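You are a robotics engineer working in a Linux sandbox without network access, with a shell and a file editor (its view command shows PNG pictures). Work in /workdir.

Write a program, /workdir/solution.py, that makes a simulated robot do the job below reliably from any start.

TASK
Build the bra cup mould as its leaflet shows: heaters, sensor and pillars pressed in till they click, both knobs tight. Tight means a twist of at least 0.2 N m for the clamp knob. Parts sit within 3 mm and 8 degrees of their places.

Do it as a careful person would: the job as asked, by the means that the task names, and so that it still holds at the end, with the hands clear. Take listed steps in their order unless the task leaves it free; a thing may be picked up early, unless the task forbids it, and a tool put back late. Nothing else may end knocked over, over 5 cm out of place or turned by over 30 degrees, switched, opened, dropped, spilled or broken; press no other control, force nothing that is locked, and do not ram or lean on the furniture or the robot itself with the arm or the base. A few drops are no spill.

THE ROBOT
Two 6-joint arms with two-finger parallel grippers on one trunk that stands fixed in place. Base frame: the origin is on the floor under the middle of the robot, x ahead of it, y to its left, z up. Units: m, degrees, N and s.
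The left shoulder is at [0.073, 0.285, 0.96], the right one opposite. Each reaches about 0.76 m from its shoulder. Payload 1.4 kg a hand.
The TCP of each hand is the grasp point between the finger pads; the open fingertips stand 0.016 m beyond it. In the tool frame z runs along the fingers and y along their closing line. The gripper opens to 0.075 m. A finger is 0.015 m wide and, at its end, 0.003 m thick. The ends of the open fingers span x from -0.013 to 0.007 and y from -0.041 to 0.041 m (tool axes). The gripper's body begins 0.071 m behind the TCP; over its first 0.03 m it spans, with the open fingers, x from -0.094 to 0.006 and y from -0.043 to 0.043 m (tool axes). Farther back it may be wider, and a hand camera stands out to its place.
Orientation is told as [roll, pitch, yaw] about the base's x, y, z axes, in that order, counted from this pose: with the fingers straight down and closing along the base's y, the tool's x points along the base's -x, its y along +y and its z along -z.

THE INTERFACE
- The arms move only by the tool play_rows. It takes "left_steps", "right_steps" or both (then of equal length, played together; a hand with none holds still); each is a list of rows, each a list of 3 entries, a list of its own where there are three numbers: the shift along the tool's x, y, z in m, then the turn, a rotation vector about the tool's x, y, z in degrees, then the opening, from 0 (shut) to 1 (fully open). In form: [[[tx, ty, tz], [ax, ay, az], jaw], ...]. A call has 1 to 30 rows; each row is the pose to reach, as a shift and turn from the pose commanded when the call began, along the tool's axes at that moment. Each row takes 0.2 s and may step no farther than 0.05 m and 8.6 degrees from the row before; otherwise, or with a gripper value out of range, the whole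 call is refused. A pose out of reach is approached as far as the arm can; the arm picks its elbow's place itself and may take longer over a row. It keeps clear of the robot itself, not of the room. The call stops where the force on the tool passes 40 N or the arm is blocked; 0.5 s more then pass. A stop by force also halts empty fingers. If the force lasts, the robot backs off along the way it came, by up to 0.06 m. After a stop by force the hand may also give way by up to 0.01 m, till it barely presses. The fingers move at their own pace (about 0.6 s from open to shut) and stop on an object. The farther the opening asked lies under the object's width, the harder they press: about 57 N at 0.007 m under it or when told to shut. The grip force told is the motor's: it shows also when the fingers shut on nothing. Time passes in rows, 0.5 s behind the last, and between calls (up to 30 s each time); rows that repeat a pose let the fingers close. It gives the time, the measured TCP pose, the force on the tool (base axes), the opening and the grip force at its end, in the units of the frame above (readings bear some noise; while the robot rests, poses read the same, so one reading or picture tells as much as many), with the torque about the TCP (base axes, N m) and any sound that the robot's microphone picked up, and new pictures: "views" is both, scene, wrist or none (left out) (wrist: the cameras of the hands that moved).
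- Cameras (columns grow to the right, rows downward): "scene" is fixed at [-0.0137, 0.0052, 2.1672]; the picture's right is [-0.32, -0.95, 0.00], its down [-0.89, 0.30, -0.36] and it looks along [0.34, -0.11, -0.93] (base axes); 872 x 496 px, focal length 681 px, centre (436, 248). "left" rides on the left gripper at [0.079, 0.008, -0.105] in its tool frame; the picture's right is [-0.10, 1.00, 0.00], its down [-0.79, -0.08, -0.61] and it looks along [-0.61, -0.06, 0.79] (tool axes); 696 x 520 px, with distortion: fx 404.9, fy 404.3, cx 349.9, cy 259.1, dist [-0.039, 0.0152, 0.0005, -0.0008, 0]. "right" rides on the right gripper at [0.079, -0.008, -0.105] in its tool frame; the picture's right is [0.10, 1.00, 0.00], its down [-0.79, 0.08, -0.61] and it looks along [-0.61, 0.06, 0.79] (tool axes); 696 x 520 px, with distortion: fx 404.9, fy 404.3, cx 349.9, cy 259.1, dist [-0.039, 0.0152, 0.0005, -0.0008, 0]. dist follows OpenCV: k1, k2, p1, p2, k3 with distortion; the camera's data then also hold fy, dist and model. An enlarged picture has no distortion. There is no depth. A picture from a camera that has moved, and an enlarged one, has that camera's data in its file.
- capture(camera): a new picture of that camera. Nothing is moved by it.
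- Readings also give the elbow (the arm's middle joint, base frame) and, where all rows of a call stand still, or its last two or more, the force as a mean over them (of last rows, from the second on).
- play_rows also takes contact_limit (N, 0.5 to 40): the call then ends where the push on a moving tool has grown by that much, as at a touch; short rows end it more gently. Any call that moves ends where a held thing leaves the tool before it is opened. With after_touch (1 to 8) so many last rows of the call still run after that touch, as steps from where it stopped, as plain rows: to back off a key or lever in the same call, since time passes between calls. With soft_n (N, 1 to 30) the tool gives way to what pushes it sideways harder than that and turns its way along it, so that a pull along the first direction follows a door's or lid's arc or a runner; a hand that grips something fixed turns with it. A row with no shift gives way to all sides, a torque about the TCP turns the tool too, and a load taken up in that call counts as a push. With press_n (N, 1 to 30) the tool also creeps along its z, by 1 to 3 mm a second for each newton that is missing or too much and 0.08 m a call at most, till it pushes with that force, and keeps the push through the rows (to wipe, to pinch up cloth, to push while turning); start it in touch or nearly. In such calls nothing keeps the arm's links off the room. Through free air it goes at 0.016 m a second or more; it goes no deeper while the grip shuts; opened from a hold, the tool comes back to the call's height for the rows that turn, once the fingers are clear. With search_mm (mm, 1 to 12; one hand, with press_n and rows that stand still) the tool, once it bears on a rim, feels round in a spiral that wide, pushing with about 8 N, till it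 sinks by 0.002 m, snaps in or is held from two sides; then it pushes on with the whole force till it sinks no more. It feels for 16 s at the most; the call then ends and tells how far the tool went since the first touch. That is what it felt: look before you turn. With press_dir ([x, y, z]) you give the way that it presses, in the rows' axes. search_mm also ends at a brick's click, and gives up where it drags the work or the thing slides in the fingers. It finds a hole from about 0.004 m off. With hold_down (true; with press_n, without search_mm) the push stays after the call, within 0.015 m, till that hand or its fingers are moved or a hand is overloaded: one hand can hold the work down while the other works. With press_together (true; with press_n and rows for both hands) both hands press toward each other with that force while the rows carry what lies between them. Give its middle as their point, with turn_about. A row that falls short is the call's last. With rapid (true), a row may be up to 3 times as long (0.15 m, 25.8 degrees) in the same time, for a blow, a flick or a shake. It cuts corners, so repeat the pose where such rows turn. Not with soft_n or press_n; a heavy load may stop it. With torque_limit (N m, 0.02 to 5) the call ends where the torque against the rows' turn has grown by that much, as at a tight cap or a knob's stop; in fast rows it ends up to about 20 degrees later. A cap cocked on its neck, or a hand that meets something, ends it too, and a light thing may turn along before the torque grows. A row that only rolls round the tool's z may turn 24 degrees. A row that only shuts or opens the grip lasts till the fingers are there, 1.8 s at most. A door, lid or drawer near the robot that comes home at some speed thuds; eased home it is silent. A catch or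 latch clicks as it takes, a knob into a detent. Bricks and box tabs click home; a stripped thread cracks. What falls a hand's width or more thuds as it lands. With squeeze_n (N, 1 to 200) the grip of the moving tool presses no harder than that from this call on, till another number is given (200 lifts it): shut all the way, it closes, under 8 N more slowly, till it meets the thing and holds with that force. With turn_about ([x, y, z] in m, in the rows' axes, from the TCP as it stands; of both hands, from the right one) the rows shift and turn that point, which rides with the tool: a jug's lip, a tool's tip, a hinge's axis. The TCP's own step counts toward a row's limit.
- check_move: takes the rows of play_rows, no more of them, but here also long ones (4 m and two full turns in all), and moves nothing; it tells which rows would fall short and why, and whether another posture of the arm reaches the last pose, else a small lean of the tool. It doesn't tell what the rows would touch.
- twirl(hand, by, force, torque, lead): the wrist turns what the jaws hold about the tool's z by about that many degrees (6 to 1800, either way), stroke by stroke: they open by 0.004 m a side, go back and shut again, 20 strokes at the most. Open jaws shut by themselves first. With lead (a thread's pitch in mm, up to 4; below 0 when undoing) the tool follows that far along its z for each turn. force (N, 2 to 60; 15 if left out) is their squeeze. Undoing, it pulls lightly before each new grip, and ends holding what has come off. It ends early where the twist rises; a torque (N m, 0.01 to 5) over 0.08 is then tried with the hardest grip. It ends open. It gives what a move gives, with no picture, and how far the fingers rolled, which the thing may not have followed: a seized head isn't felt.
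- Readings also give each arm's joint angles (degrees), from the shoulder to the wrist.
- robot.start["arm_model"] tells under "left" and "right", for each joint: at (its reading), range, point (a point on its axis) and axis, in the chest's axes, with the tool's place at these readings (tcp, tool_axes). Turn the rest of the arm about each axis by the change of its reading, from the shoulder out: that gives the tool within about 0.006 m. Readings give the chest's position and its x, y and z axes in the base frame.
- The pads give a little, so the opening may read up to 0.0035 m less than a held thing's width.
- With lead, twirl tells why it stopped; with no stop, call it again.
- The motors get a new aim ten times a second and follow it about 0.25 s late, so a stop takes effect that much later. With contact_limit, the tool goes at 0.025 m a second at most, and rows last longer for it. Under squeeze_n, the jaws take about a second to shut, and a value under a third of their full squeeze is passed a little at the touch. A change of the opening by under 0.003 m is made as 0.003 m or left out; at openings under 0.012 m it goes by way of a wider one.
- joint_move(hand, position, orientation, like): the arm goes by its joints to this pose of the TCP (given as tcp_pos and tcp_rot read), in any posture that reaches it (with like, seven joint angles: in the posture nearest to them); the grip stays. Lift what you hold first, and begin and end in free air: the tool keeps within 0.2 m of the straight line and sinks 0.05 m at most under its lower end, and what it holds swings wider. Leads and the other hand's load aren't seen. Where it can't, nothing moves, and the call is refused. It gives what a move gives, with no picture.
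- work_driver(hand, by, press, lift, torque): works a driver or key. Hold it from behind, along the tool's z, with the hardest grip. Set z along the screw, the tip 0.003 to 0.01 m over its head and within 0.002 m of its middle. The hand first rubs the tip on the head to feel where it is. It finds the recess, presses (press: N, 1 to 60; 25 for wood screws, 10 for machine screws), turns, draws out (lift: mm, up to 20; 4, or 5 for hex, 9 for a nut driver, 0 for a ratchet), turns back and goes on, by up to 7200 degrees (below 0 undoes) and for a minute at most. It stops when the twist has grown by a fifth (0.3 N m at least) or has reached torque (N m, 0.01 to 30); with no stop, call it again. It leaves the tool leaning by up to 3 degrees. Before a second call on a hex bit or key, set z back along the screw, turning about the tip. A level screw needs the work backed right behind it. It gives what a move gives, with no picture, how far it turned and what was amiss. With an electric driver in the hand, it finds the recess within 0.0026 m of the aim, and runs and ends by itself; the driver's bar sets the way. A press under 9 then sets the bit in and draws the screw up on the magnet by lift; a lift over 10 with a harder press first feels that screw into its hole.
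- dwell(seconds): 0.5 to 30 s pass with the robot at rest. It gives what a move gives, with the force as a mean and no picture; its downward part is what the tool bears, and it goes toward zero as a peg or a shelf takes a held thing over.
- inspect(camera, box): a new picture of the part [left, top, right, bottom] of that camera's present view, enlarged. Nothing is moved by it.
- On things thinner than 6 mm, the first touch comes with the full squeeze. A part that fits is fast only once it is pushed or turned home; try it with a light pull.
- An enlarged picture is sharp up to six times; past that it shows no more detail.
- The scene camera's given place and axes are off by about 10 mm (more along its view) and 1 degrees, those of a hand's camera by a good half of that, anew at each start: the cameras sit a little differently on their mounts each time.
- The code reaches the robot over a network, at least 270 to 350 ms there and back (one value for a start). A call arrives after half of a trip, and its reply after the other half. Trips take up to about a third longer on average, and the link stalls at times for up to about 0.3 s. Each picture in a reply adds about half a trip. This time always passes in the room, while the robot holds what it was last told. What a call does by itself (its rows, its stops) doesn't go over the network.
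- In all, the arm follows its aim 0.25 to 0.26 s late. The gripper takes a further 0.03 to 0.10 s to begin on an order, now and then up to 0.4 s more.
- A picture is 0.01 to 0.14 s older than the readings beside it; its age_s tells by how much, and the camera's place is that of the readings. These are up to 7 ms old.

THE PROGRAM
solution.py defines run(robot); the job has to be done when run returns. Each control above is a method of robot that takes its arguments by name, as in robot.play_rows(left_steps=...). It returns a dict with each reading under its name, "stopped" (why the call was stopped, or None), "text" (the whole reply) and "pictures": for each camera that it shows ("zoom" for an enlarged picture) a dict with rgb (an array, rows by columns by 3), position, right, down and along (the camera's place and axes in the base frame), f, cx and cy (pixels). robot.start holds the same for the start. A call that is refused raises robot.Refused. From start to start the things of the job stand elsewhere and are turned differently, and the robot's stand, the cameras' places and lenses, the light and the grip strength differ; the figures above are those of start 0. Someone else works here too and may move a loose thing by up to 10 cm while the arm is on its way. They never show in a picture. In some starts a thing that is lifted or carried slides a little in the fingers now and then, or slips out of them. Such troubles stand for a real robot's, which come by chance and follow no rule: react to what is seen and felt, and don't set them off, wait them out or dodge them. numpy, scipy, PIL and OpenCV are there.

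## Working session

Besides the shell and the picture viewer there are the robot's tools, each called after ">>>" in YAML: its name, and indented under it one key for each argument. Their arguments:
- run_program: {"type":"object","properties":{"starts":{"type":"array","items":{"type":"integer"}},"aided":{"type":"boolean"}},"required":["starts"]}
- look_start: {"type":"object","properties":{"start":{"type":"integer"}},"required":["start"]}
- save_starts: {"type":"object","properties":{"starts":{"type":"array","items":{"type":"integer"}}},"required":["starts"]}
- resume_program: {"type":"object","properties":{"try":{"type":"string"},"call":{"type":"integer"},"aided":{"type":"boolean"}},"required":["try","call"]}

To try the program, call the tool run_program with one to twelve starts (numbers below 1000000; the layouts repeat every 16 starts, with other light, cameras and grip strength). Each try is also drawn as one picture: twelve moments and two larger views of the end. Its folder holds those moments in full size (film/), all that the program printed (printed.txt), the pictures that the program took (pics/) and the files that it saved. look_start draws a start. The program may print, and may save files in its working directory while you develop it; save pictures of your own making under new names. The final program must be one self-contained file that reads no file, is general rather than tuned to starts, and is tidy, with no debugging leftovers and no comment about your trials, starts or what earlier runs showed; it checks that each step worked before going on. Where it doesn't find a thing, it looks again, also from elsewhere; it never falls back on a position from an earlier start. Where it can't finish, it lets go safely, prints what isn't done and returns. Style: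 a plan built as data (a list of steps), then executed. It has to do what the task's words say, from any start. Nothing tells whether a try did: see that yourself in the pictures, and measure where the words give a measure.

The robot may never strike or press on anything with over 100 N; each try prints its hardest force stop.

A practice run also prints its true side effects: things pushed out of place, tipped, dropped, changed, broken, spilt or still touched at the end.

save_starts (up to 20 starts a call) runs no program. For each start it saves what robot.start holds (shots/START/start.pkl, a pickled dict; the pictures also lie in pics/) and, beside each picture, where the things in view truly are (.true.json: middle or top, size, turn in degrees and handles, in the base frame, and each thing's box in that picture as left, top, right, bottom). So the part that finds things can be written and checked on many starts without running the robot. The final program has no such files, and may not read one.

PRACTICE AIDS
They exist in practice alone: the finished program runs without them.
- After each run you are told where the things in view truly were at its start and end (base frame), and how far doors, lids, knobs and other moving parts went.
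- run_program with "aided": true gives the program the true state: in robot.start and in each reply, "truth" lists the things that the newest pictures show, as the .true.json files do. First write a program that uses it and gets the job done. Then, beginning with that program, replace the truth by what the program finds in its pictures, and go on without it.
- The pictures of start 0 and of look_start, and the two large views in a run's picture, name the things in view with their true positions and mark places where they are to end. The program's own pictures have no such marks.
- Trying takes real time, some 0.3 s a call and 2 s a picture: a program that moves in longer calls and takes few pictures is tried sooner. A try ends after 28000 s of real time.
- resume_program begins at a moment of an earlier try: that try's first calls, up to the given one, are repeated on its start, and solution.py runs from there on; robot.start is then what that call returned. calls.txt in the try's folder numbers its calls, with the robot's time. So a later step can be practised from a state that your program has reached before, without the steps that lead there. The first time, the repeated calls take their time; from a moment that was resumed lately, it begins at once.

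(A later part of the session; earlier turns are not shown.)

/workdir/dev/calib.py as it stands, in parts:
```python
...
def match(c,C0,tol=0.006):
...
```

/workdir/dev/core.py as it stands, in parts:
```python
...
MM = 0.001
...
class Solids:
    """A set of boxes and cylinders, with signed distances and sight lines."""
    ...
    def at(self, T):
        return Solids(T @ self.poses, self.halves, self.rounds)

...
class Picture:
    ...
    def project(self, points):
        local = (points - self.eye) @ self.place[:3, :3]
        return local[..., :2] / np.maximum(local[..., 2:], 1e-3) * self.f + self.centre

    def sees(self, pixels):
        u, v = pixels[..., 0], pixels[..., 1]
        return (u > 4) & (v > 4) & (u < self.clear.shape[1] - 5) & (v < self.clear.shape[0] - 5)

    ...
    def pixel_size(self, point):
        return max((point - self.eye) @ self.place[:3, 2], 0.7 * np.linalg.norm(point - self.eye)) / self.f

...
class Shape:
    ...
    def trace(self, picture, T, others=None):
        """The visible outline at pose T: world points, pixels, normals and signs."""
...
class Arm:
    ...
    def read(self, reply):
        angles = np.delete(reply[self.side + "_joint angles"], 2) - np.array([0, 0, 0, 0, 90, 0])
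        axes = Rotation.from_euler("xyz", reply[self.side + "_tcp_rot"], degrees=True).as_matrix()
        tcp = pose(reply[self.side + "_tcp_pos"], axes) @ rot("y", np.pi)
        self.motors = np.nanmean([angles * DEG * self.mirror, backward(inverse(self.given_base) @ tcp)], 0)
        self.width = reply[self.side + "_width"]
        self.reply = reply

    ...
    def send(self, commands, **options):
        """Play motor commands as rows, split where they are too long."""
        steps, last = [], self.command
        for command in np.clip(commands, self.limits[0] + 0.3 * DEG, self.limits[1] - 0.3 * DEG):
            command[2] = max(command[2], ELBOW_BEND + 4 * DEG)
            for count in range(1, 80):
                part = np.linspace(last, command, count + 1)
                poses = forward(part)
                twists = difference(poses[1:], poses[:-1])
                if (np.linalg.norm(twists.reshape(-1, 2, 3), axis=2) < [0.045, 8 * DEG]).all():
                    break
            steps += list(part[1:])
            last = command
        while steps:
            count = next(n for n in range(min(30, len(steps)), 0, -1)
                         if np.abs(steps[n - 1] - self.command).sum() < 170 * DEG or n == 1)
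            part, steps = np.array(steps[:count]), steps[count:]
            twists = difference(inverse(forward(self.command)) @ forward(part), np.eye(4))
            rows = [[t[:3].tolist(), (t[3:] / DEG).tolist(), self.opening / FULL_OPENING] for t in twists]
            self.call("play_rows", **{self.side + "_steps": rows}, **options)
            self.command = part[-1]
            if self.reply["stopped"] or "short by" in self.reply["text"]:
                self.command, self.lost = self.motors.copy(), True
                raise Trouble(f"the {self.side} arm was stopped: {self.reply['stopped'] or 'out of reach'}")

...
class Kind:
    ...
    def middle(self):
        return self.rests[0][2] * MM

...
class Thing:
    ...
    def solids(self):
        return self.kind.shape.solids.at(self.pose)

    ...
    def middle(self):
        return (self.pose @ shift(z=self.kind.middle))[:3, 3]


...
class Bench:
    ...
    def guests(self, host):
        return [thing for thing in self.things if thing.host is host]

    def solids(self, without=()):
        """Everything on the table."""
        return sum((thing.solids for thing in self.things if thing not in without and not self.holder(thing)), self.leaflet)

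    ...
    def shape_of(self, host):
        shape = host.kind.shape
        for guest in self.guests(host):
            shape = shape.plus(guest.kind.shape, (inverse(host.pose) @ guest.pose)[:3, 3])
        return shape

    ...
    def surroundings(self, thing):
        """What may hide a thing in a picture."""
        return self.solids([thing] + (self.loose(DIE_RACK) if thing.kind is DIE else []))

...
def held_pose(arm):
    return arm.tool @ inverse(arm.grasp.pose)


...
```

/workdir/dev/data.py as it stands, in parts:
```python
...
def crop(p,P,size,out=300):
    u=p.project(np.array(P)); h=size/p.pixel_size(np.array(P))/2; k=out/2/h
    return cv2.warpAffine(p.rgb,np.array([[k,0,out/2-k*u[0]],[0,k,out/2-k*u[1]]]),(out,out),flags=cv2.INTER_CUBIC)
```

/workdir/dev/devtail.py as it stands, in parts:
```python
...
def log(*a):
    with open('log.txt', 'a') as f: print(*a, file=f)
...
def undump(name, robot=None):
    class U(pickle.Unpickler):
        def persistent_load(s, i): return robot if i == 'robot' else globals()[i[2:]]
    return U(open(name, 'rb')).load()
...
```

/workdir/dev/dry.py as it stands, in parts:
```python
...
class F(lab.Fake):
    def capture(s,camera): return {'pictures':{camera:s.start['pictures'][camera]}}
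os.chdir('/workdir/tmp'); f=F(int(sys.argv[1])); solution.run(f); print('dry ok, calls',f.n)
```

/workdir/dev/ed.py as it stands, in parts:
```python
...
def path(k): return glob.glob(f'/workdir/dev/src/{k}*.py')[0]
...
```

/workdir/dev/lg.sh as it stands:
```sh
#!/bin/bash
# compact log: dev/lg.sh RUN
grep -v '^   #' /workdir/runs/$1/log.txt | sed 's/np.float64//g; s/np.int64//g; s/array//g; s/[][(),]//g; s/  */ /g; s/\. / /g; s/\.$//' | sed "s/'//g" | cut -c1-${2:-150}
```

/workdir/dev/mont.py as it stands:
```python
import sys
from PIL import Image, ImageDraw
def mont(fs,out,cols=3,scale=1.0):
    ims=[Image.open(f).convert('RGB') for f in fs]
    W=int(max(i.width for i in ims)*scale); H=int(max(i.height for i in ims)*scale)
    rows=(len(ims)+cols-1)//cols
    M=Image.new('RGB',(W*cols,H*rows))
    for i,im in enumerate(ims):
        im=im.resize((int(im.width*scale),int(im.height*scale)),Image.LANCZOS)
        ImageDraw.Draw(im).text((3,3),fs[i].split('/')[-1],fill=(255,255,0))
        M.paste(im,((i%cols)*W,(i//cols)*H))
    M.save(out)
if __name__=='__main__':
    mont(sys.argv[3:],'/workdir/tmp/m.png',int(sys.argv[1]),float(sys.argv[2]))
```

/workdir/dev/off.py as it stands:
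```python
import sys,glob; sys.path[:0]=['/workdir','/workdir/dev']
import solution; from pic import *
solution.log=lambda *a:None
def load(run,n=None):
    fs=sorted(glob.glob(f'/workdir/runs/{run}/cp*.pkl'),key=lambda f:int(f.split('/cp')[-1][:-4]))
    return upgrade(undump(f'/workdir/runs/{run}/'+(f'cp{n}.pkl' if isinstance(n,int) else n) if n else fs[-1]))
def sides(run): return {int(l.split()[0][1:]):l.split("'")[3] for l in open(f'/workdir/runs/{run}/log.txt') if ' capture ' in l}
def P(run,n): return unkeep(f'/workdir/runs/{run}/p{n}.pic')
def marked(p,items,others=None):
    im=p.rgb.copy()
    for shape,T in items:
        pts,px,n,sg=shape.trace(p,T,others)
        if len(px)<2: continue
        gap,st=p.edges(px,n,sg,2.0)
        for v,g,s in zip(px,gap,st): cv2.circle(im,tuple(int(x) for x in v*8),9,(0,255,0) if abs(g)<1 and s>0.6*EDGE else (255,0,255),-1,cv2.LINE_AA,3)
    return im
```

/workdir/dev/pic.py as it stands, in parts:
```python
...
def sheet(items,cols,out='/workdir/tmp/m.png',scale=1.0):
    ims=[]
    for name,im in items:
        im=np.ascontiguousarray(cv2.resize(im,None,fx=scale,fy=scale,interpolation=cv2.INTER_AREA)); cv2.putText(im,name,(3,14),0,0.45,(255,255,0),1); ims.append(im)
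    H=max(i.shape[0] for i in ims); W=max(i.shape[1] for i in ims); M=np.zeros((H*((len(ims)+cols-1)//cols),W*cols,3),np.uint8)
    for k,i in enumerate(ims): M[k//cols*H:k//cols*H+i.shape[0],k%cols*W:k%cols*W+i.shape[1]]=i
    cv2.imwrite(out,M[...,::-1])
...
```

View /workdir/tmp/m.png

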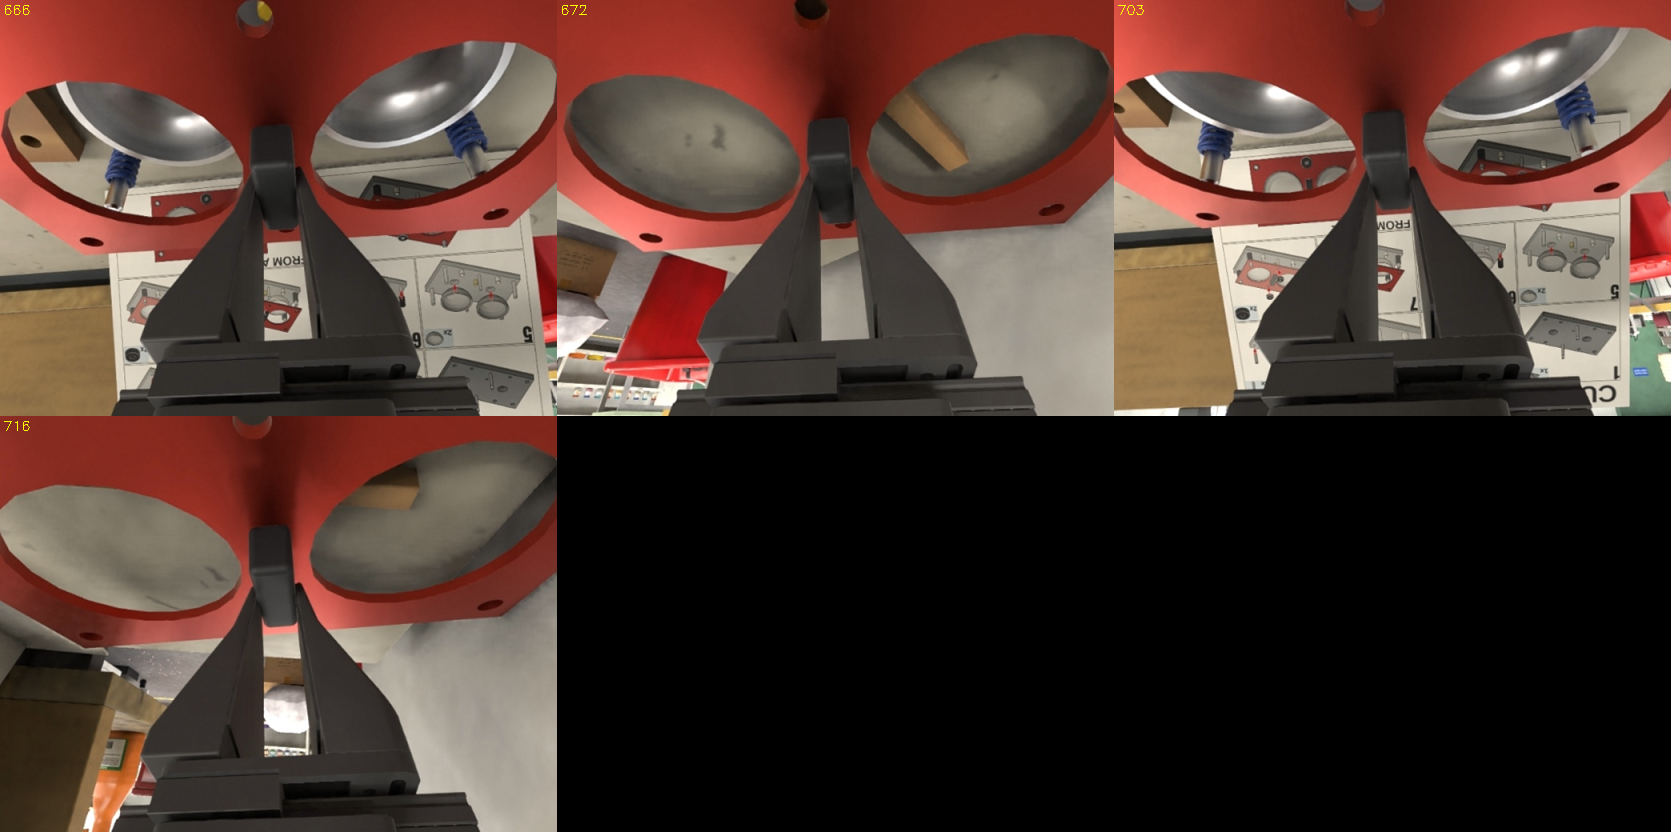

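```bash
cd /workdir; cat > dev/tr.py <<'E'
"""dev/tr.py RUN k [before] [after]: the log round the k-th trouble (all troubles listed without k)"""
import sys,re
L=open(f'/workdir/runs/{sys.argv[1]}/log.txt').read().split('\n')
ix=[i for i,l in enumerate(L) if l.startswith('TROUBLE')]
def c(l):
    l=re.sub(r'np\.\w+|array|[][(),\']','',l); l=l.replace('; the commanded pose is now the measured one','').replace('play_rows ','').replace('{camera: ','').replace('}','')
    return re.sub(r' +',' ',l).replace('. ',' ')[:int(sys.argv[5]) if len(sys.argv)>5 else 170]
if len(sys.argv)<3:
    for k,i in enumerate(ix): print(k,c(L[i])[8:60],'@',L[i].split('@')[-1][-50:])
else:
    i=ix[int(sys.argv[2])]; b=int(sys.argv[3]) if len(sys.argv)>3 else 12; a=int(sys.argv[4]) if len(sys.argv)>4 else 0
    last=''
    for l in L[i-b:i+a+1]:
        if l.startswith('plan') and last.startswith('plan'): continue
        print(c(l)); last=l
E
python3 dev/tr.py 046_start13 0 10 8; echo; python3 dev/tr.py 046_start13 1 8 16; echo;  python3 dev/tr.py 046_start13 6 12 6; python3 dev/mont.py 1 1 runs/046_start13/film.png
```

```text
 #149 t435.1 r n7 p0.3528 -0.6696 0.8162 F-1.2 1.4 -0.4 w0.032 g0.0 
plan heater 5.3 12 0r12:0.6 1r12:1.9
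 #150 t439.1 r n15 p0.3587 -0.6417 0.8429 F1.9 -2.2 -0.1 w0.0746 g0.1 
 #151 t440.8 r n4 p0.3557 -0.6315 0.8521 F1.8 -1.8 -0.2 w0.0746 g0.0 
 #152 capture right
recheck heater 0.75 0.75 85 2.3 5.4 0.1 0 0 0.1
 #153 t446.0 r n17 p0.3085 -0.6864 0.8681 F0.7 -1.1 -1.1 w0.0323 g0.2 
 #154 t448.3 r n7 p0.2891 -0.67 0.801 F-0.2 0.6 0.6 w0.0323 g0.0 
 #155 capture right
recheck heater 0.51 0.27 48 -0 0.1 0.4 -0 0 0.2
TROUBLE 155 fit heater 1 of 4 : the heater is not where it was @ fit_part>move>carry>approach
 #156 t450.2 r n1 p0.2898 -0.6701 0.8012 F-1.0 2.7 -0.5 w0.0323 g0.1 
 #157 t451.2 l n1 p0.237 0.296 1.0779 F0.3 -0.6 -1.8 w0.075 g0.0 
 #158 t455.3 r n15 p0.2385 -0.7113 0.9687 F0.3 -0.6 -0.5 w0.075 g0.1 
 #159 capture right
plan heater 5.3 12 0r12:0.6 1r12:1.9
 #160 t460.9 r n14 p0.3476 -0.6401 0.8259 F-0.4 -0.2 0.3 w0.075 g0.0 
 #161 capture right
recheck heater 0.77 0.76 107 -3 -1.1 0.4 -0 0.1 -0.2

host rack 0.77 250 1 -0.1 0.5 -0.1 -0.1 0.1
recheck pillar 0.82 0.82 99 -0.1 0.1 0 0 0.1 -0 
 #548 t1246.3 r n3 p0.5265 -0.4357 0.8463 F0.7 1.1 0.9 w0.0282 g0.1 
 #549 t1247.3 r n1 p0.5253 -0.436 0.8447 F-4.1 0.7 -0.1 w0.0282 g0.0 
 #550 t1249.2 r n5 p0.5257 -0.4363 0.8194 F-1.5 0.8 0.8 w0.0282 g0.0 
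seize pillar right miss -0.3 0.8 -0.4 -0.2 -0.1 -0.1 tilt 0
 #551 t1250.8 r n1 p0.5255 -0.4364 0.818 F-0.9 0.8 0.4 w0.0109 g53.2 
 #552 t1253.5 r n7 p0.5287 -0.4349 0.8644 F-1.5 0.5 -1.3 w0.0 g40.1 stopped in row 7 right hand: the held thing left the tool
TROUBLE 552 fit pillar 4 of 4 : the right arm was stopped: stopped in row 7 right hand: the held thing left the tool @ fit_part>move>carry>lift>line>follow>send
 #553 t1254.5 r n1 p0.529 -0.4347 0.8645 F-0.6 0.2 -1.1 w0.0 g40.2 
 #554 t1255.6 l n1 p0.2342 0.2964 1.0792 F-1.3 1.6 -1.1 w0.0 g40.8 
 #555 t1256.8 joint_move r n0 p0.5289 -0.4347 0.8645 F0.7 -0.1 0.3 w0.0 g40.0 
 #556 t1259.7 r n10 p0.5527 -0.4019 1.0208 F-0.4 0.4 -0.3 w0.0747 g0.1 
 #557 capture right
TROUBLE 557 fit pillar 4 of 4 : no grasp takes a pillar to its place @ fit_part>move>make_room
 #558 t1263.5 r n1 p0.5531 -0.4032 1.0213 F3.2 0.1 1.5 w0.0747 g0.0 
 #559 t1264.5 l n1 p0.2343 0.2965 1.0792 F0.0 -0.7 -1.5 w0.0 g40.1 
TROUBLE 559 fit pillar 4 of 4 : no grasp takes a pillar to its place @ fit_part>move>make_room
 #560 t1267.0 r n1 p0.553 -0.4039 1.0205 F0.7 0.4 -0.6 w0.0747 g0.1 
 #561 t1268.1 l n1 p0.2344 0.2966 1.0793 F-0.1 -1.1 -0.9 w0.0 g40.4 
TROUBLE 561 fit pillar 4 of 4 : no grasp takes a pillar to its place @ fit_part>move>make_room
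 #562 t1270.6 r n1 p0.5527 -0.4045 1.0208 F1.2 -0.5 0.2 w0.0747 g0.1 
 #563 t1271.6 l n1 p0.2345 0.2967 1.0794 F0.5 -0.1 -0.2 w0.0 g40.1 
TROUBLE 563 fit pillar 4 of 4 : no grasp takes a pillar to its place @ fit_part>move>make_room
FAILED fit pillar 4 of 4

 #592 t1332.0 l n1 p0.2855 0.3477 0.8317 F-0.9 0.1 -0.2 w0.0266 g0.0 
 #593 t1333.0 l n1 p0.2876 0.3483 0.8344 F0.0 -0.5 -0.6 w0.0266 g0.0 
 #594 t1334.9 l n5 p0.2897 0.3529 0.8088 F0.8 -0.4 0.7 w0.0266 g0.1 
seize die left miss 0.2 0.7 0.2 -0.1 0.3 0 tilt 13
 #595 t1336.2 l n1 p0.2906 0.353 0.8084 F0.2 -0.1 0.1 w0.0061 g52.9 
 #596 t1338.6 l n8 p0.2922 0.3526 0.8512 F0.2 -0.4 -4.6 w0.0061 g53.1 
 #597 t1343.5 l n18 p0.4213 0.2016 0.9295 F-2.4 0.5 -3.1 w0.0054 g52.9 
 #598 t1347.6 l n16 p0.4394 -0.0431 1.0 F0.5 -0.1 -1.0 w0.0054 g53.1 
 #599 t1351.0 l n13 p0.3966 -0.1254 0.8475 F-1.0 1.1 -0.8 w0.0054 g52.9 
 #600 capture left
held die 0.84 182 -7.8 6.2 0.2 -8.5 -2.7 -5.6
host plate 0.8 469 -2.7 -1.6 0.4 -0 0.1 -0.2
TROUBLE 600 fit die 2 of 2 : the die can not be brought to its place as it is held @ fit_part>move>carry>put>bring
 #601 t1353.4 r n1 p0.2713 -0.3023 1.0926 F-0.6 0.3 -0.2 w0.0267 g0.0 
 #602 capture left
held die 0.78 185 -0.2 0.1 0.2 0 -0.1 0.1
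 #603 t1359.2 l n20 p0.5731 0.2063 0.8209 F-5.3 0.6 -2.0 w0.0054 g53.5 
 #604 capture left
held die 0.79 185 -0 -0.1 -0.1 0 -0 -0 
```

View /workdir/tmp/m.png

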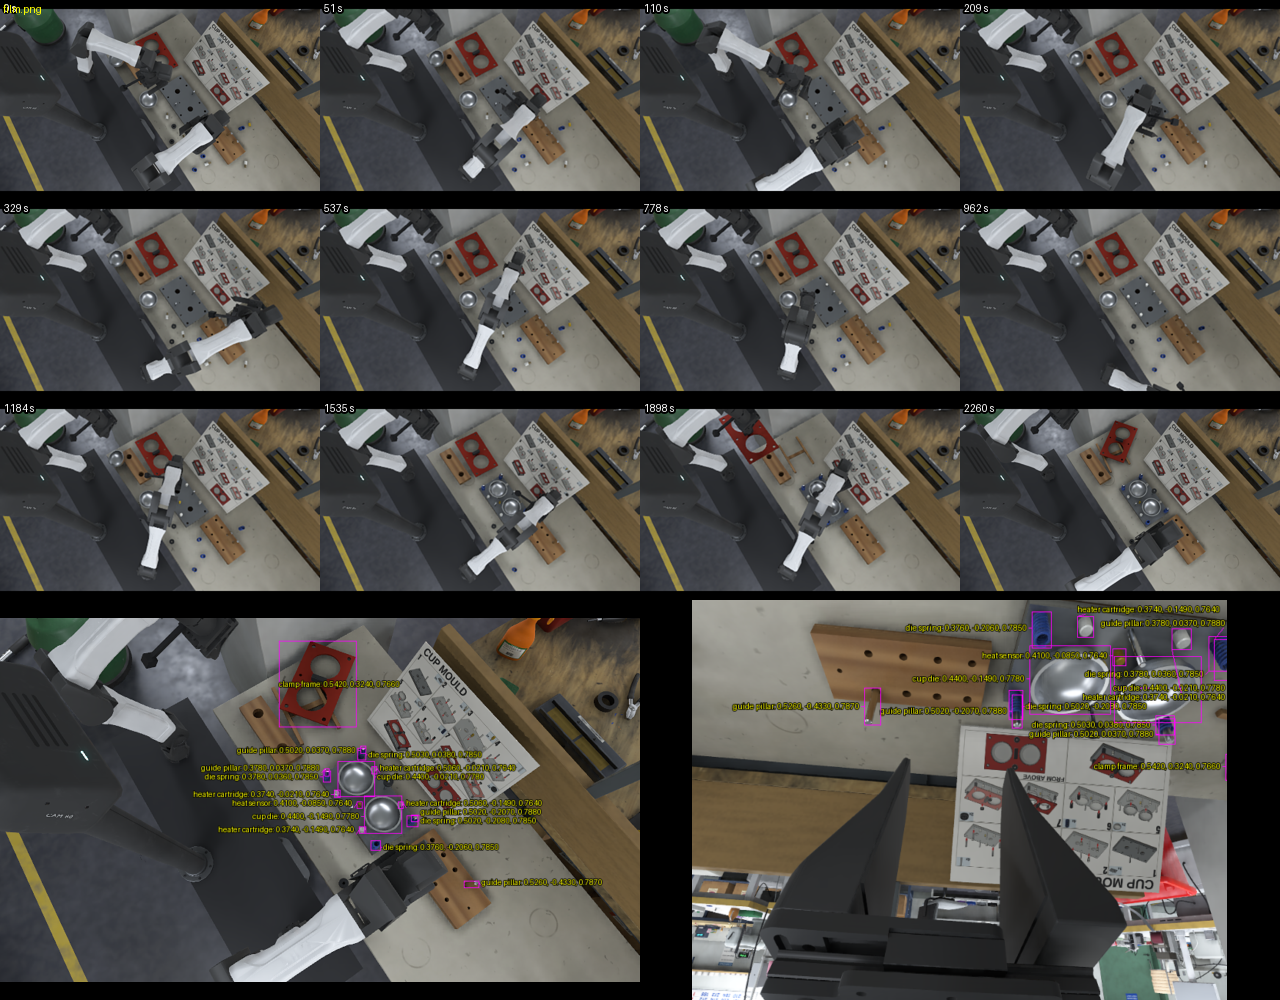

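```bash
cd /workdir; python3 dev/tr.py 046_start0; dev/lg.sh 046_start0 110 | grep -v '^plan\|^CHECK\|^right\|^left\|^peck\|^press' | awk '/STEP fetch/{f=1} /STEP fit heater 1/{f=0} f'; dev/lg.sh 046_start0 700 | grep '^survey'
```

```text
0 272 fetch the parts that lie out of the way : the se @  fetch_strays>move_aside>move>carry>approach
1 281 fetch the parts that lie out of the way : the se @  fetch_strays>move_aside>move>carry>approach
2 404 fit heater 4 of 4 : the heater is not where it w @  fit_part>move>carry>approach
3 496 fit heater 4 of 4 : the heater is not where it w @  fit_part>move>carry>approach
4 505 fit heater 4 of 4 : the heater is not where it w @  fit_part>move>carry>approach
5 590 fit heater 4 of 4 : the heater is not where it w @  fit_part>move>carry>approach
6 672 fit heater 4 of 4 : the heater is not where it w @  fit_part>move>carry>approach
7 776 fit sensor 1 of 1 : the sensor is not where it w @  fit_part>move>carry>approach
8 966 fit pillar 4 of 4 : the pillar does not find its @  fit_part>move>carry>put>insert
9 1059 fit pillar 4 of 4 : the pillar is not where it  @  fit_part>move>carry>approach
10 1063 fit pillar 4 of 4 : the rack can not be shifted @  fit_part>move>make_room>shift_rack
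11 1065 fit pillar 4 of 4 : the rack can not be shifted @  fit_part>move>make_room>shift_rack
12 1067 fit pillar 4 of 4 : the rack can not be shifted @  fit_part>move>make_room>shift_rack
13 1072 fit die 1 of 2 : the die is not where it was @  @  fit_part>move>carry>approach
14 1089 fit die 1 of 2 : the die can not be brought to  @  fit_part>move>carry>put>bring
STEP fetch the parts that lie out of the way 227 cpu 103 wall 1199
stray heater 737 -446 748
room heater {pillar2: 2 sensor11: 5 rack15: -10}
drag -32 0 0 gap 13.1 swept 0
host rack 0.68 557 -0.5 -2.2 0.1 0.3 0.2 -0.1
recheck pillar 0.7 0.7 102 -0.3 -0.4 -0.2 0.2 -0.1 0 
host rack 0.71 522 0.4 1 -0.1 0.1 -0.1 0.3
recheck pillar 0.82 0.79 105 0.4 -0.3 -0.2 -0.1 -0 0 
seize pillar right miss -1.5 0.5 -2.1 -0.1 -0.3 -0 tilt 15
locate rack 0.68 548 -2.8 3 -0.6 0.4 -0 -2.1
locate rack 0.55 513 -3.3 2 -0 0.3 -0 -2.2
locate rack 0.7 327 -2.6 2.4 -0.1 0.3 -0.2 -2.3
recheck heater 0.72 0.69 74 -1.2 1.7 -0.4 -0.1 -0.1 0.5
recheck heater 0.59 0.71 101 2.5 -1.1 -2.4 -0.2 -0.3 -0.4
seize heater right miss 0.5 -1 0.9 -0.1 0.1 -0 tilt 51
put heater height 1.5 heard 
stray sensor 701 -469 746
recheck sensor 0.7 0.71 81 -2.7 -2.2 -0.6 -0.1 0 -2.2
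recheck sensor 0.75 0.82 108 0.5 0.1 -1.1 -0.3 0 -0.8
recheck sensor 0.55 0.28 99 0.3 0.1 -1.2 -0.2 0 -0.5
TROUBLE 272 fetch the parts that lie out of the way : the sensor is not where it was @ fetch_strays>move_aside
stray sensor 702 -471 746
recheck sensor 0.43 0.42 91 0.3 -0 -0.4 -0 -0 2.8
TROUBLE 281 fetch the parts that lie out of the way : the sensor is not where it was @ fetch_strays>move_aside
survey 21 plate 0.0 484 -175 761 rack 3.49 520 -468 761 pillar 2.1 571 -374 785 pillar 2.1 563 -424 786 pillar 2.1 555 -473 786 pillar 2.1 547 -522 787 frame 3.93 541 135 757 die 2.7 329 64 770 die 1.14 222 -337 775 die 3.32 365 283 770 die rack 2.83 400 127 764 spring 2.09 475 -666 763 spring 2.19 394 -461 763 spring 1.25 315 -75 763 spring 2.41 600 -121 763 knob 0.78 669 -607 750 knob 2.49 315 -569 750 knob 2.44 349 -226 750 sensor 1.55 701 -469 746 heater 2.04 375 -360 748 heater 0.77 502 -673 748 heater 2.37 294 -513 748 heater 1.99 737 -447 748
survey 20 plate 0.0 484 -175 761 rack 3.49 520 -469 760 pillar 2.1 571 -374 785 pillar 2.1 563 -424 786 pillar 2.1 555 -473 786 pillar 2.1 547 -522 787 frame 3.93 539 136 756 die 2.7 329 64 770 die 1.14 222 -337 775 die 3.32 365 283 770 die rack 2.83 400 128 761 spring 2.09 475 -666 763 spring 2.19 394 -461 763 spring 1.25 315 -75 763 spring 2.41 600 -121 763 knob 0.78 669 -607 750 knob 2.49 315 -569 750 knob 2.44 349 -226 750 sensor 1.55 701 -469 746 heater 2.04 375 -360 748 heater 0.77 502 -673 748 heater 2.52 294 -512 748 heater 2.14 737 -446 748
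survey 18 plate 0.0 484 -175 761 rack 3.49 519 -469 761 pillar 2.1 571 -374 785 pillar 2.1 563 -424 786 pillar 2.1 555 -473 786 pillar 2.1 547 -522 787 frame 3.93 539 134 756 die 2.7 329 64 770 die 1.14 222 -337 775 die 3.32 365 283 770 die rack 2.83 399 128 764 spring 2.09 475 -666 763 spring 2.19 394 -461 763 spring 1.25 315 -75 763 spring 2.41 600 -121 763 knob 0.78 669 -607 750 knob 2.49 315 -569 750 knob 2.44 349 -226 750 sensor 1.55 701 -469 746 heater 0.77 502 -673 748 heater 2.52 294 -512 748 heater 2.14 737 -446 748 heater 2.17 377 -361 748
```

```bash
cd /workdir; cat > dev/crop.py <<'E'
"""dev/crop.py RUN x y z half n...: crops round a world point (mm) from pictures; n may be 'all' or a-b"""
import sys; sys.path[:0]=['/workdir/dev']
from off import *
import os
run=sys.argv[1]; pt=np.array(sys.argv[2:5],float)*MM; half=float(sys.argv[5])*MM; ns=[]
for a in sys.argv[6:]:
    ns+=[n for n in range(int(a.split('-')[0]),int(a.split('-')[-1])+1) if os.path.exists(f'/workdir/runs/{run}/p{n}.pic')]
ims=[]
for n in ns:
    p=P(run,n); u=p.project(pt[None])[0]
    if not p.sees(u[None])[0] or (pt-p.eye)@p.place[:3,2]<.03 or not p.clear[int(u[1]),int(u[0])] and len(ns)>8: continue
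    k=110/(half/p.pixel_size(pt)); M=np.array([[k,0,110-k*u[0]],[0,k,110-k*u[1]]])
    ims.append((str(n),cv2.warpAffine(p.rgb,M,(220,220),flags=cv2.INTER_CUBIC)))
sheet(ims[:24],8)
E
python3 dev/crop.py 046_start0 672 -603 748 50 60-420
```

```text
(no output)
```

View /workdir/tmp/m.png

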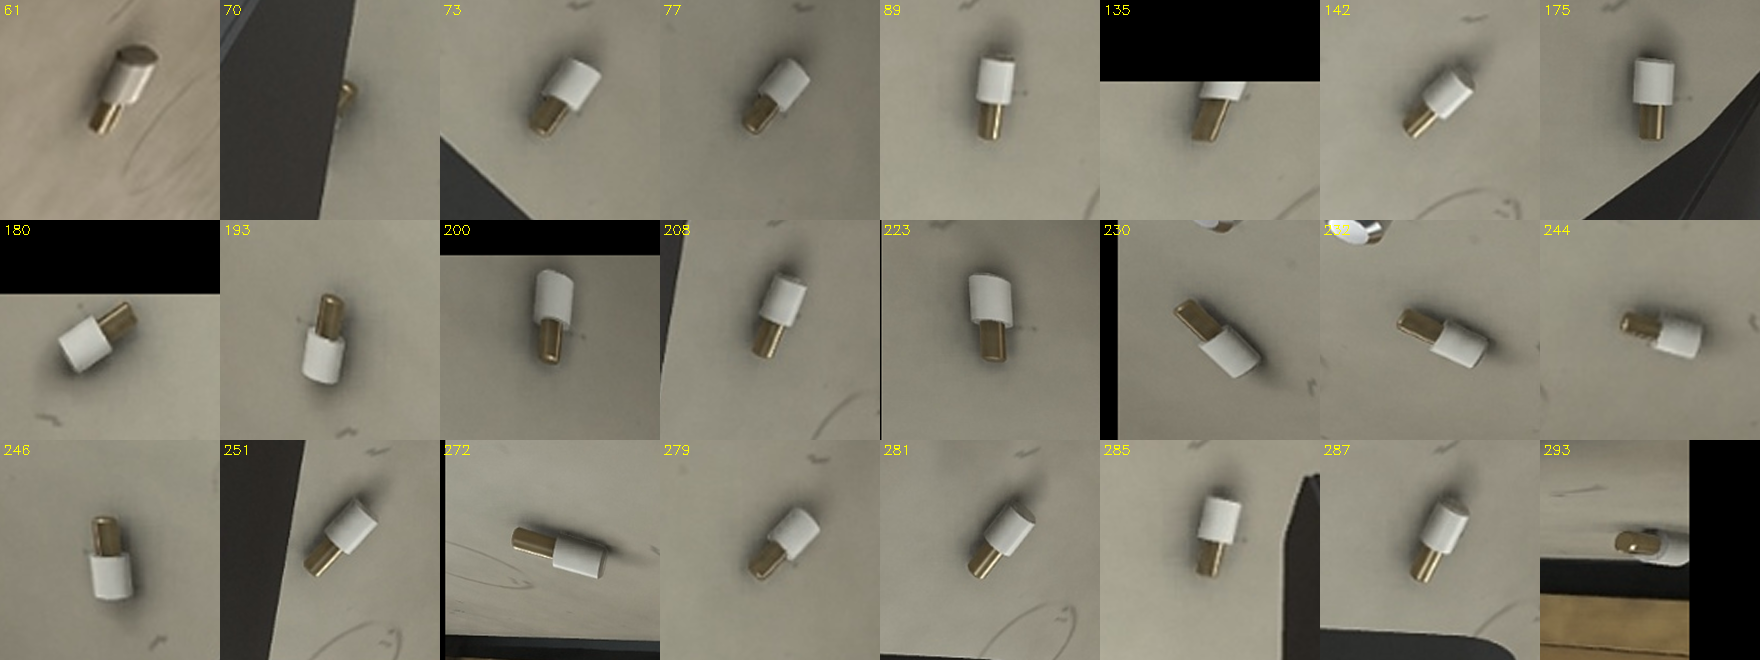

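```bash
cd /workdir; cat > dev/gone.py <<'E'
"""crops of the pictures at which a thing was said to be gone"""
import sys; sys.path[:0]=['/workdir/dev']
from off import *
import os,re
ims=[]
for run in sys.argv[2:]:
    for l in open(f'/workdir/runs/{run}/log.txt'):
        m=re.match(r'TROUBLE (\d+) .*the (\w+) is not (where it was|in its seat)',l)
        if not m or not re.match(sys.argv[1],m[2]): continue
        n=int(m[1]); B=undump(f'/workdir/runs/{run}/end{n}.pkl'); ts=[t for t in B.things if t.lost and t.kind.name==m[2]]
        if not ts or not os.path.exists(f'/workdir/runs/{run}/p{n}.pic'): continue
        t=ts[0]; p=P(run,n); u=p.project(t.middle[None])[0]
        k=110/(max(.035,t.kind.size,t.kind.length*.6)/p.pixel_size(t.middle)); M=np.array([[k,0,110-k*u[0]],[0,k,110-k*u[1]]])
        im=cv2.warpAffine(p.rgb,M,(220,220),flags=cv2.INTER_CUBIC)
        for v in t.kind.shape.trace(p,t.pose,B.surroundings(t))[1]: cv2.circle(im,tuple(int(x) for x in (M@[*v,1])*8),6,(0,255,0),-1,cv2.LINE_AA,3)
        ims.append((f'{run[9:]} #{n} {m[2]} {t.merit:.2f}',im))
sheet(ims[:48],8)
E
python3 dev/gone.py 'heater|sensor|pillar|spring|die|knob|frame' 046_start{0,1,2,4,5,6,13}
```

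```text
(no output)
```

View /workdir/tmp/m.png

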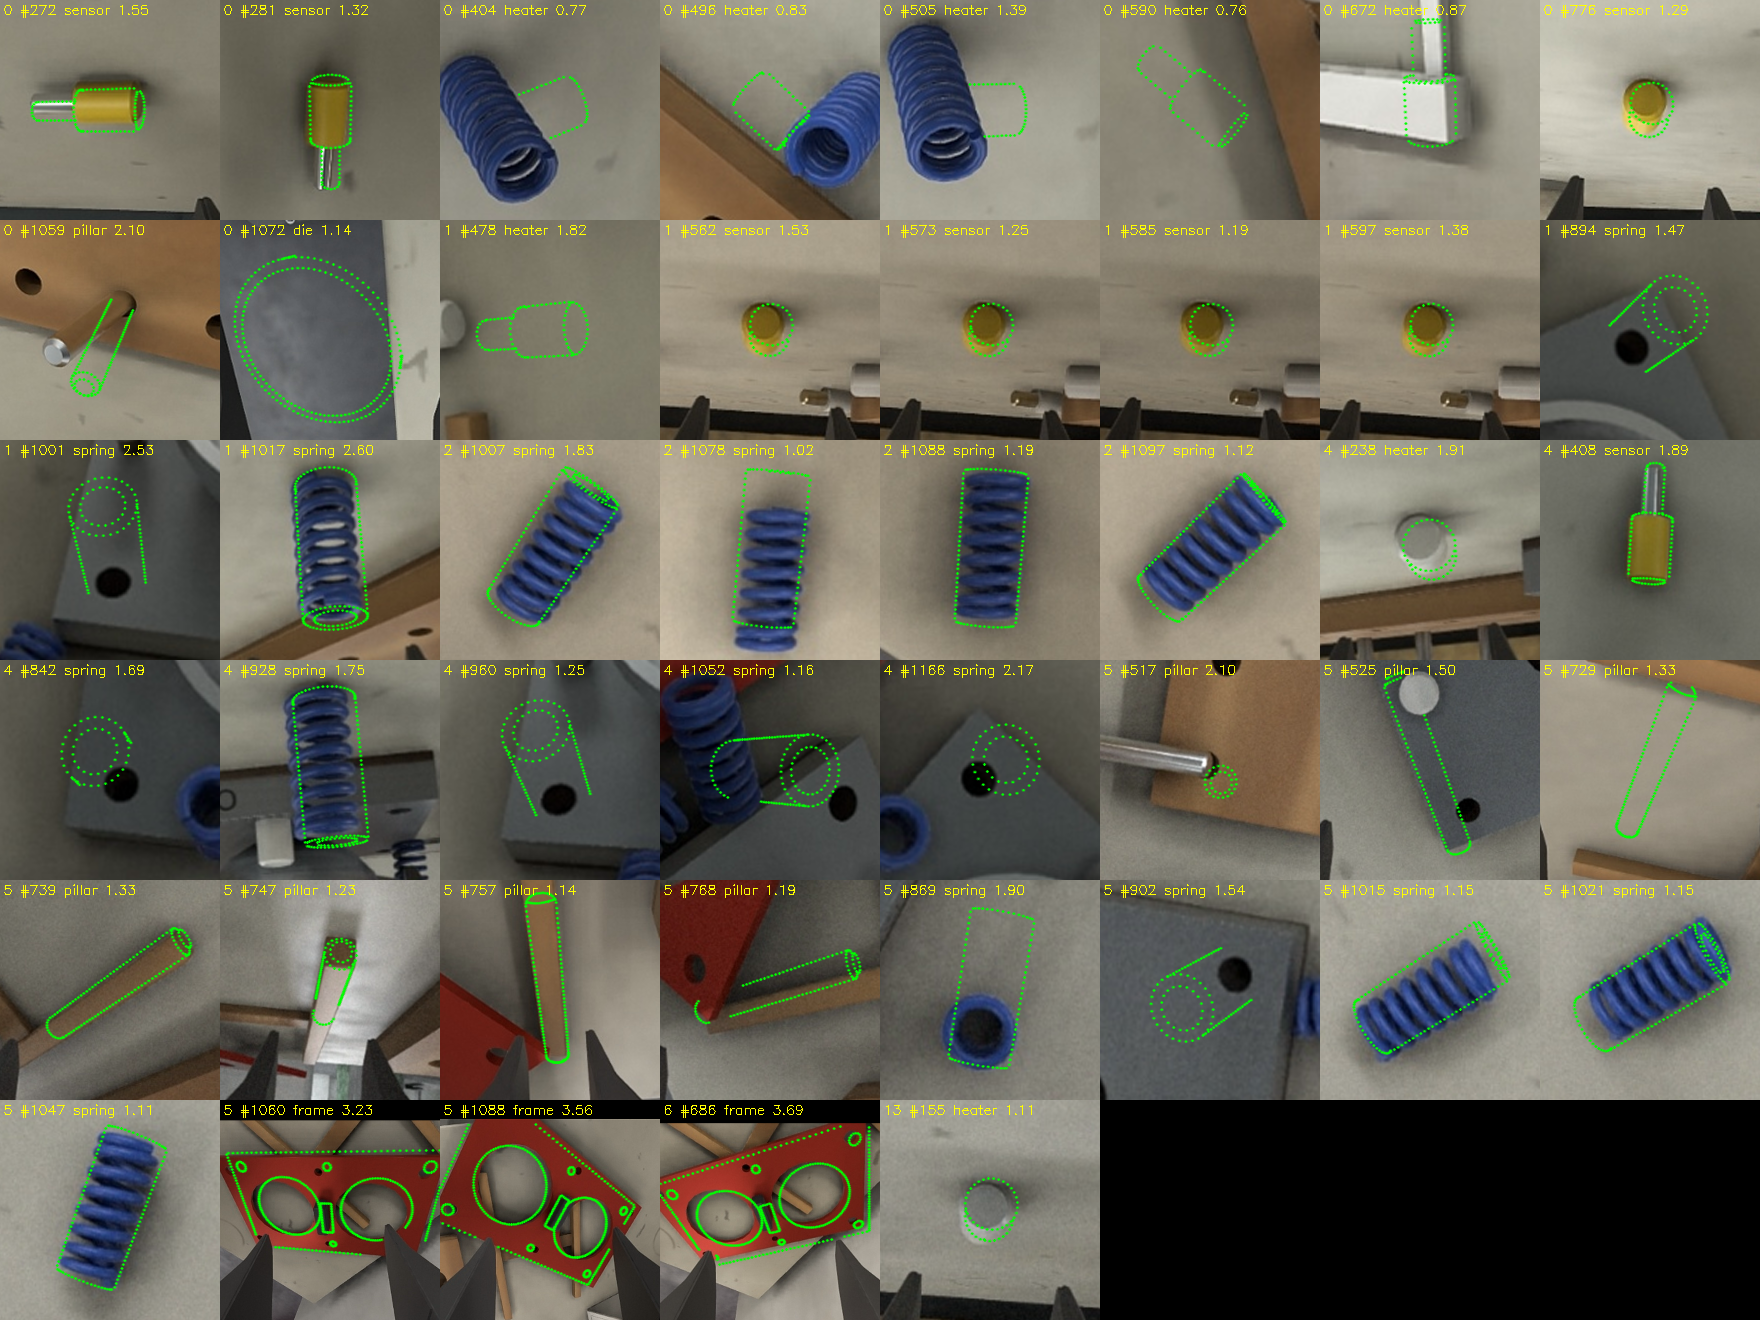

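```bash
cd /workdir; cat > dev/hostfail.py <<'E'
import sys; sys.path[:0]=['/workdir/dev']
from off import *
import os,re
ims=[]
for run in sys.argv[1:]:
    L=open(f'/workdir/runs/{run}/log.txt').readlines()
    for i,l in enumerate(L):
        m=re.match(r'TROUBLE (\d+) fit (\w+).*the (plate|rack) is not where it was',l)
        if not m or m[2]=='frame' or not os.path.exists(f'/workdir/runs/{run}/p{m[1]}.pic'): continue
        n=int(m[1]); B=undump(f'/workdir/runs/{run}/end{n}.pkl'); p=P(run,n); h=B.mould; arm=[a for a in B.arms if a.held]
        o=B.solids([h]+B.guests(h))+(arm[0].held.kind.shape.solids.at(held_pose(arm[0])) if arm else Solids())
        ims.append((f'{run[9:]} #{n} {m[2]} {L[i-1][10:20]}',marked(p,[(B.shape_of(h),h.pose)],o)))
sheet(ims[:12],4,scale=.68)
E
python3 dev/hostfail.py 046_start{1,2,4}
```

```text
(no output)
```

View /workdir/tmp/m.png

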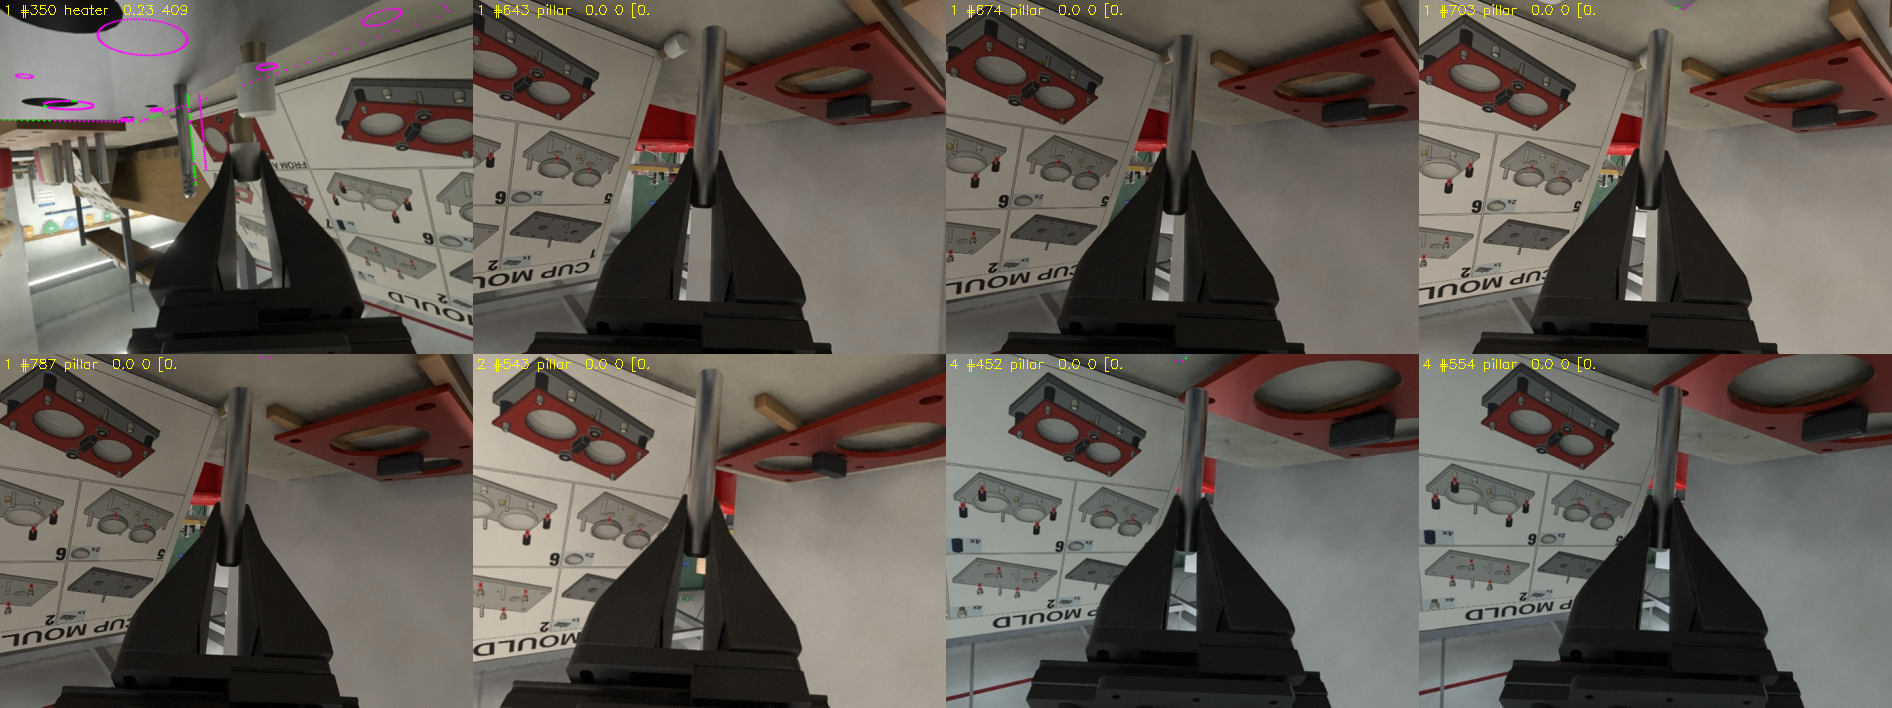

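```bash
cd /workdir; cat > dev/sum.py <<'E'
"""one line per carry: dev/sum.py RUN [from] [to]"""
import sys,re
L=open(f'/workdir/runs/{sys.argv[1]}/log.txt').read().split('\n'); a,b=(int(v) for v in (sys.argv[2:4] or (0,99999)))
out='';n=0;pk=[]
def nums(l): return [float(v) for v in re.findall(r'-?\d+\.?\d*',l)]
def flush():
    global out,pk
    if pk: out+=f' pecks {pk[-1][0]:.0f}'; pk=[]
for l in L:
    if l.startswith('   #'): n=int(l.split()[0][1:]); continue
    if not a<=n<=b: continue
    w=l.split()
    if not w: continue
    if w[0]=='peck': pk.append(nums(l)); continue
    flush()
    if w[0]=='seize': out+=f'\n#{n} {w[1]} {w[2][0]} tilt{w[-1]}'
    elif w[0]=='held': v=nums(l); out+=f' H{v[0]}'+(f'({max(map(abs,v[2:5])):.0f}mm,{max(map(abs,v[5:8])):.0f}d)' if max(map(abs,v[2:8]))>2.5 else '')
    elif w[0]=='host' and out and 'put' not in out.split('\n')[-1]: v=nums(l); out+=f' h{v[0]}'+(f'({max(map(abs,v[2:5])):.0f}mm)' if max(map(abs,v[2:5]))>3 else '')
    elif w[0]=='press': out+=f' p{w[1]}'
    elif w[0]=='put': out+=f' put{w[3]} {" ".join(w[5:])}'
    elif w[0] in('pressed','sits','drag','stray','locate'): out+=' | '+re.sub(r'[][ ]+',' ',l)[:34]
    elif w[0]=='TROUBLE': out+=f' !!{n} '+l.split(' : ')[1].split('@')[0].replace('the commanded pose is now the measured one','')[-45:]
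flush(); print(out)
E
for s in 1 4; do echo "=== $s"; python3 dev/sum.py 046_start$s 0 812; done
```

```text
=== 1
 | stray spring 653. -37. 750.  !!120 no grasp takes a die to its place  | stray spring 653. -37. 750.  !!122 no grasp takes a die to its place  | stray spring 653. -37. 750.  !!124 no grasp takes a die to its place  | stray spring 653. -37. 750.  !!126 no grasp takes a die to its place  | stray spring 653. -37. 750.  | drag -23. -39. 0. gap 1.6 swept 0 h0.69 h0.7
#137 pillar r tilt30 | locate rack 0.77 534 -0.6 -6.3 0.9
#153 spring r tilt50 H0.54 put2.6 
#176 heater r tilt25 H0.62 put1.6 
#196 heater l tilt32 H0.69 h0.93 pecks 5 !!221  in row 3 (left hand): the arm was blocked;   H0.4 !!225  (left hand): the held thing left the tool;  
#329 heater l tilt25 H0.87 put-0.3 
#345 heater l tilt32 H0.69 h0.23(6mm) !!350 the plate is not where it was  H0.69 H0.81 put0.3  | locate plate 0.83 436 -19.5 9.7 0.
#370 heater l tilt53 H0.95 h0.87 pecks 6 H0.94 h0.87 pecks 14 H0.89 h0.87 pecks 22 H1.0 h0.84 pecks 23 !!458 the heater does not find its seat  H1.0 H0.89 H0.83 put16.3  !!478 the heater is not where it was 
#547 sensor r tilt0 H0.63 put1.0  !!562 the sensor is not where it was  !!573 the sensor is not where it was  !!585 the sensor is not where it was  !!597 the sensor is not where it was 
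#611 sensor r tilt53 H1.0 h0.83 pecks 1 p12 p18 put-0.3 snap
#638 pillar r tilt50 H0.84 h0.0 !!643 the plate is not where it was  H0.87 H0.69 h0.68 pecks 0 put-0.8  | locate plate 0.87 497 -1.9 0.5 1.4
#669 pillar r tilt50 H0.7 h0.0 !!674 the plate is not where it was  H0.77 H0.79 h0.77 pecks 0 put0.2  | locate plate 0.88 490 -0.6 -1.2 -1
#698 pillar r tilt50 H0.88 h0.0 !!703 the plate is not where it was  H0.86 H0.72 h0.73 pecks 0 put-0.0  | locate plate 0.87 479 1.2 -0.7 0.1
#726 pillar r tilt50 H0.86 h1.0 pecks 6 H0.67 h0.0 !!756 the plate is not where it was  H0.76 H0.66 h0.73 pecks 0 put0.0  | locate plate 0.87 492 2.1 0.1 2. 0
#782 pillar r tilt50 H0.74 h0.0 !!787 the plate is not where it was  H0.73 H0.79 h0.9 pecks 0 put-0.2  | locate plate 0.85 471 -1.3 -1.9 -2
=== 4

#133 heater l tilt25 H0.84 put1.1 
#150 heater l tilt34 H0.65 h0.92 !!155 an not be brought to its place as it is held  H0.66 H0.78 put2.2 
#172 heater l tilt34 H0.73 h0.91 pecks 0 p12 p18 p23 put-0.8 snap
#199 heater r tilt45 H1.0 h0.87 pecks 0 p12 p18 p23 put0.4 snap
#223 heater r tilt0 H0.65 put1.7  !!238 the heater is not where it was 
#250 heater l tilt53 H1.0 h0.74 pecks 6 H1.0 h0.79 pecks 14 H1.0 h0.79 pecks 22 H1.0 h0.79 pecks 23 !!338 the heater does not find its seat  H1.0 H1.0 put-1.2 
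#357 heater l tilt53 H1.0 h0.77 pecks 1 p12 p18 p23 put-1.5 snap !!376 no grasp takes a die to its place  !!378 no grasp takes a die to its place  !!380 no grasp takes a die to its place  !!382 no grasp takes a die to its place  !!384 no grasp takes a die to its place 
#396 sensor r tilt25 H1.0 put2.1  !!408 the sensor is not where it was 
#418 sensor r tilt34 H0.53 h0.78 pecks 2 p12 p18 p23 put0.4 snap
#448 pillar r tilt56 H0.76 h0.0 !!452 the plate is not where it was  H0.79 H0.85 h0.73 pecks 3 put-0.3  | locate plate 0.9 508 -1.3 0.7 -1.1
#486 pillar r tilt56 H0.7 h1.0 pecks 0 !!496 in row 3 (right hand): the arm was blocked;   H0.84 H0.86 h0.73 pecks 0 put-0.4 
#518 pillar r tilt56 H0.91 h1.0 pecks 0 !!528 in row 4 (right hand): the arm was blocked;   H0.78 H0.86 h0.73 pecks 0 put0.8 
#549 pillar r tilt56 H0.79 h0.0 !!554 the plate is not where it was  H0.78 H0.85 h0.76 pecks 0 put0.1  | locate plate 0.85 568 -1.6 2.7 -0.
#579 pillar r tilt56 H0.79 h0.52 pecks 4 !!601 in row 4 (right hand): the arm was blocked;   H0.68 H0.72 h0.73 pecks 0 put0.7 
#627 die l tilt10 H0.93(3mm,6d) h0.75 pecks 0 put-1.7  | sits die 0.92 189 -0.4 0.2 -2.3 0.
#653 die l tilt42 H0.47(4mm,6d) h0.82 !!658 an not be brought to its place as it is held  H0.49 H0.38 put0.7 
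#676 die l tilt41 H0.43(8mm,4d) h0.82 pecks 6 H0.31(6mm,2d) h0.8 pecks 14 H0.35(6mm,2d) h0.82 pecks 22 H0.35(6mm,3d) h0.81 pecks 23 !!765 the die does not find its seat  H0.33(7mm,2d) H0.33(3mm,4d) put-1.3 
#783 die l tilt41 H0.39(6mm,4d) h0.8(3mm) pecks 4 put-5.2 
```

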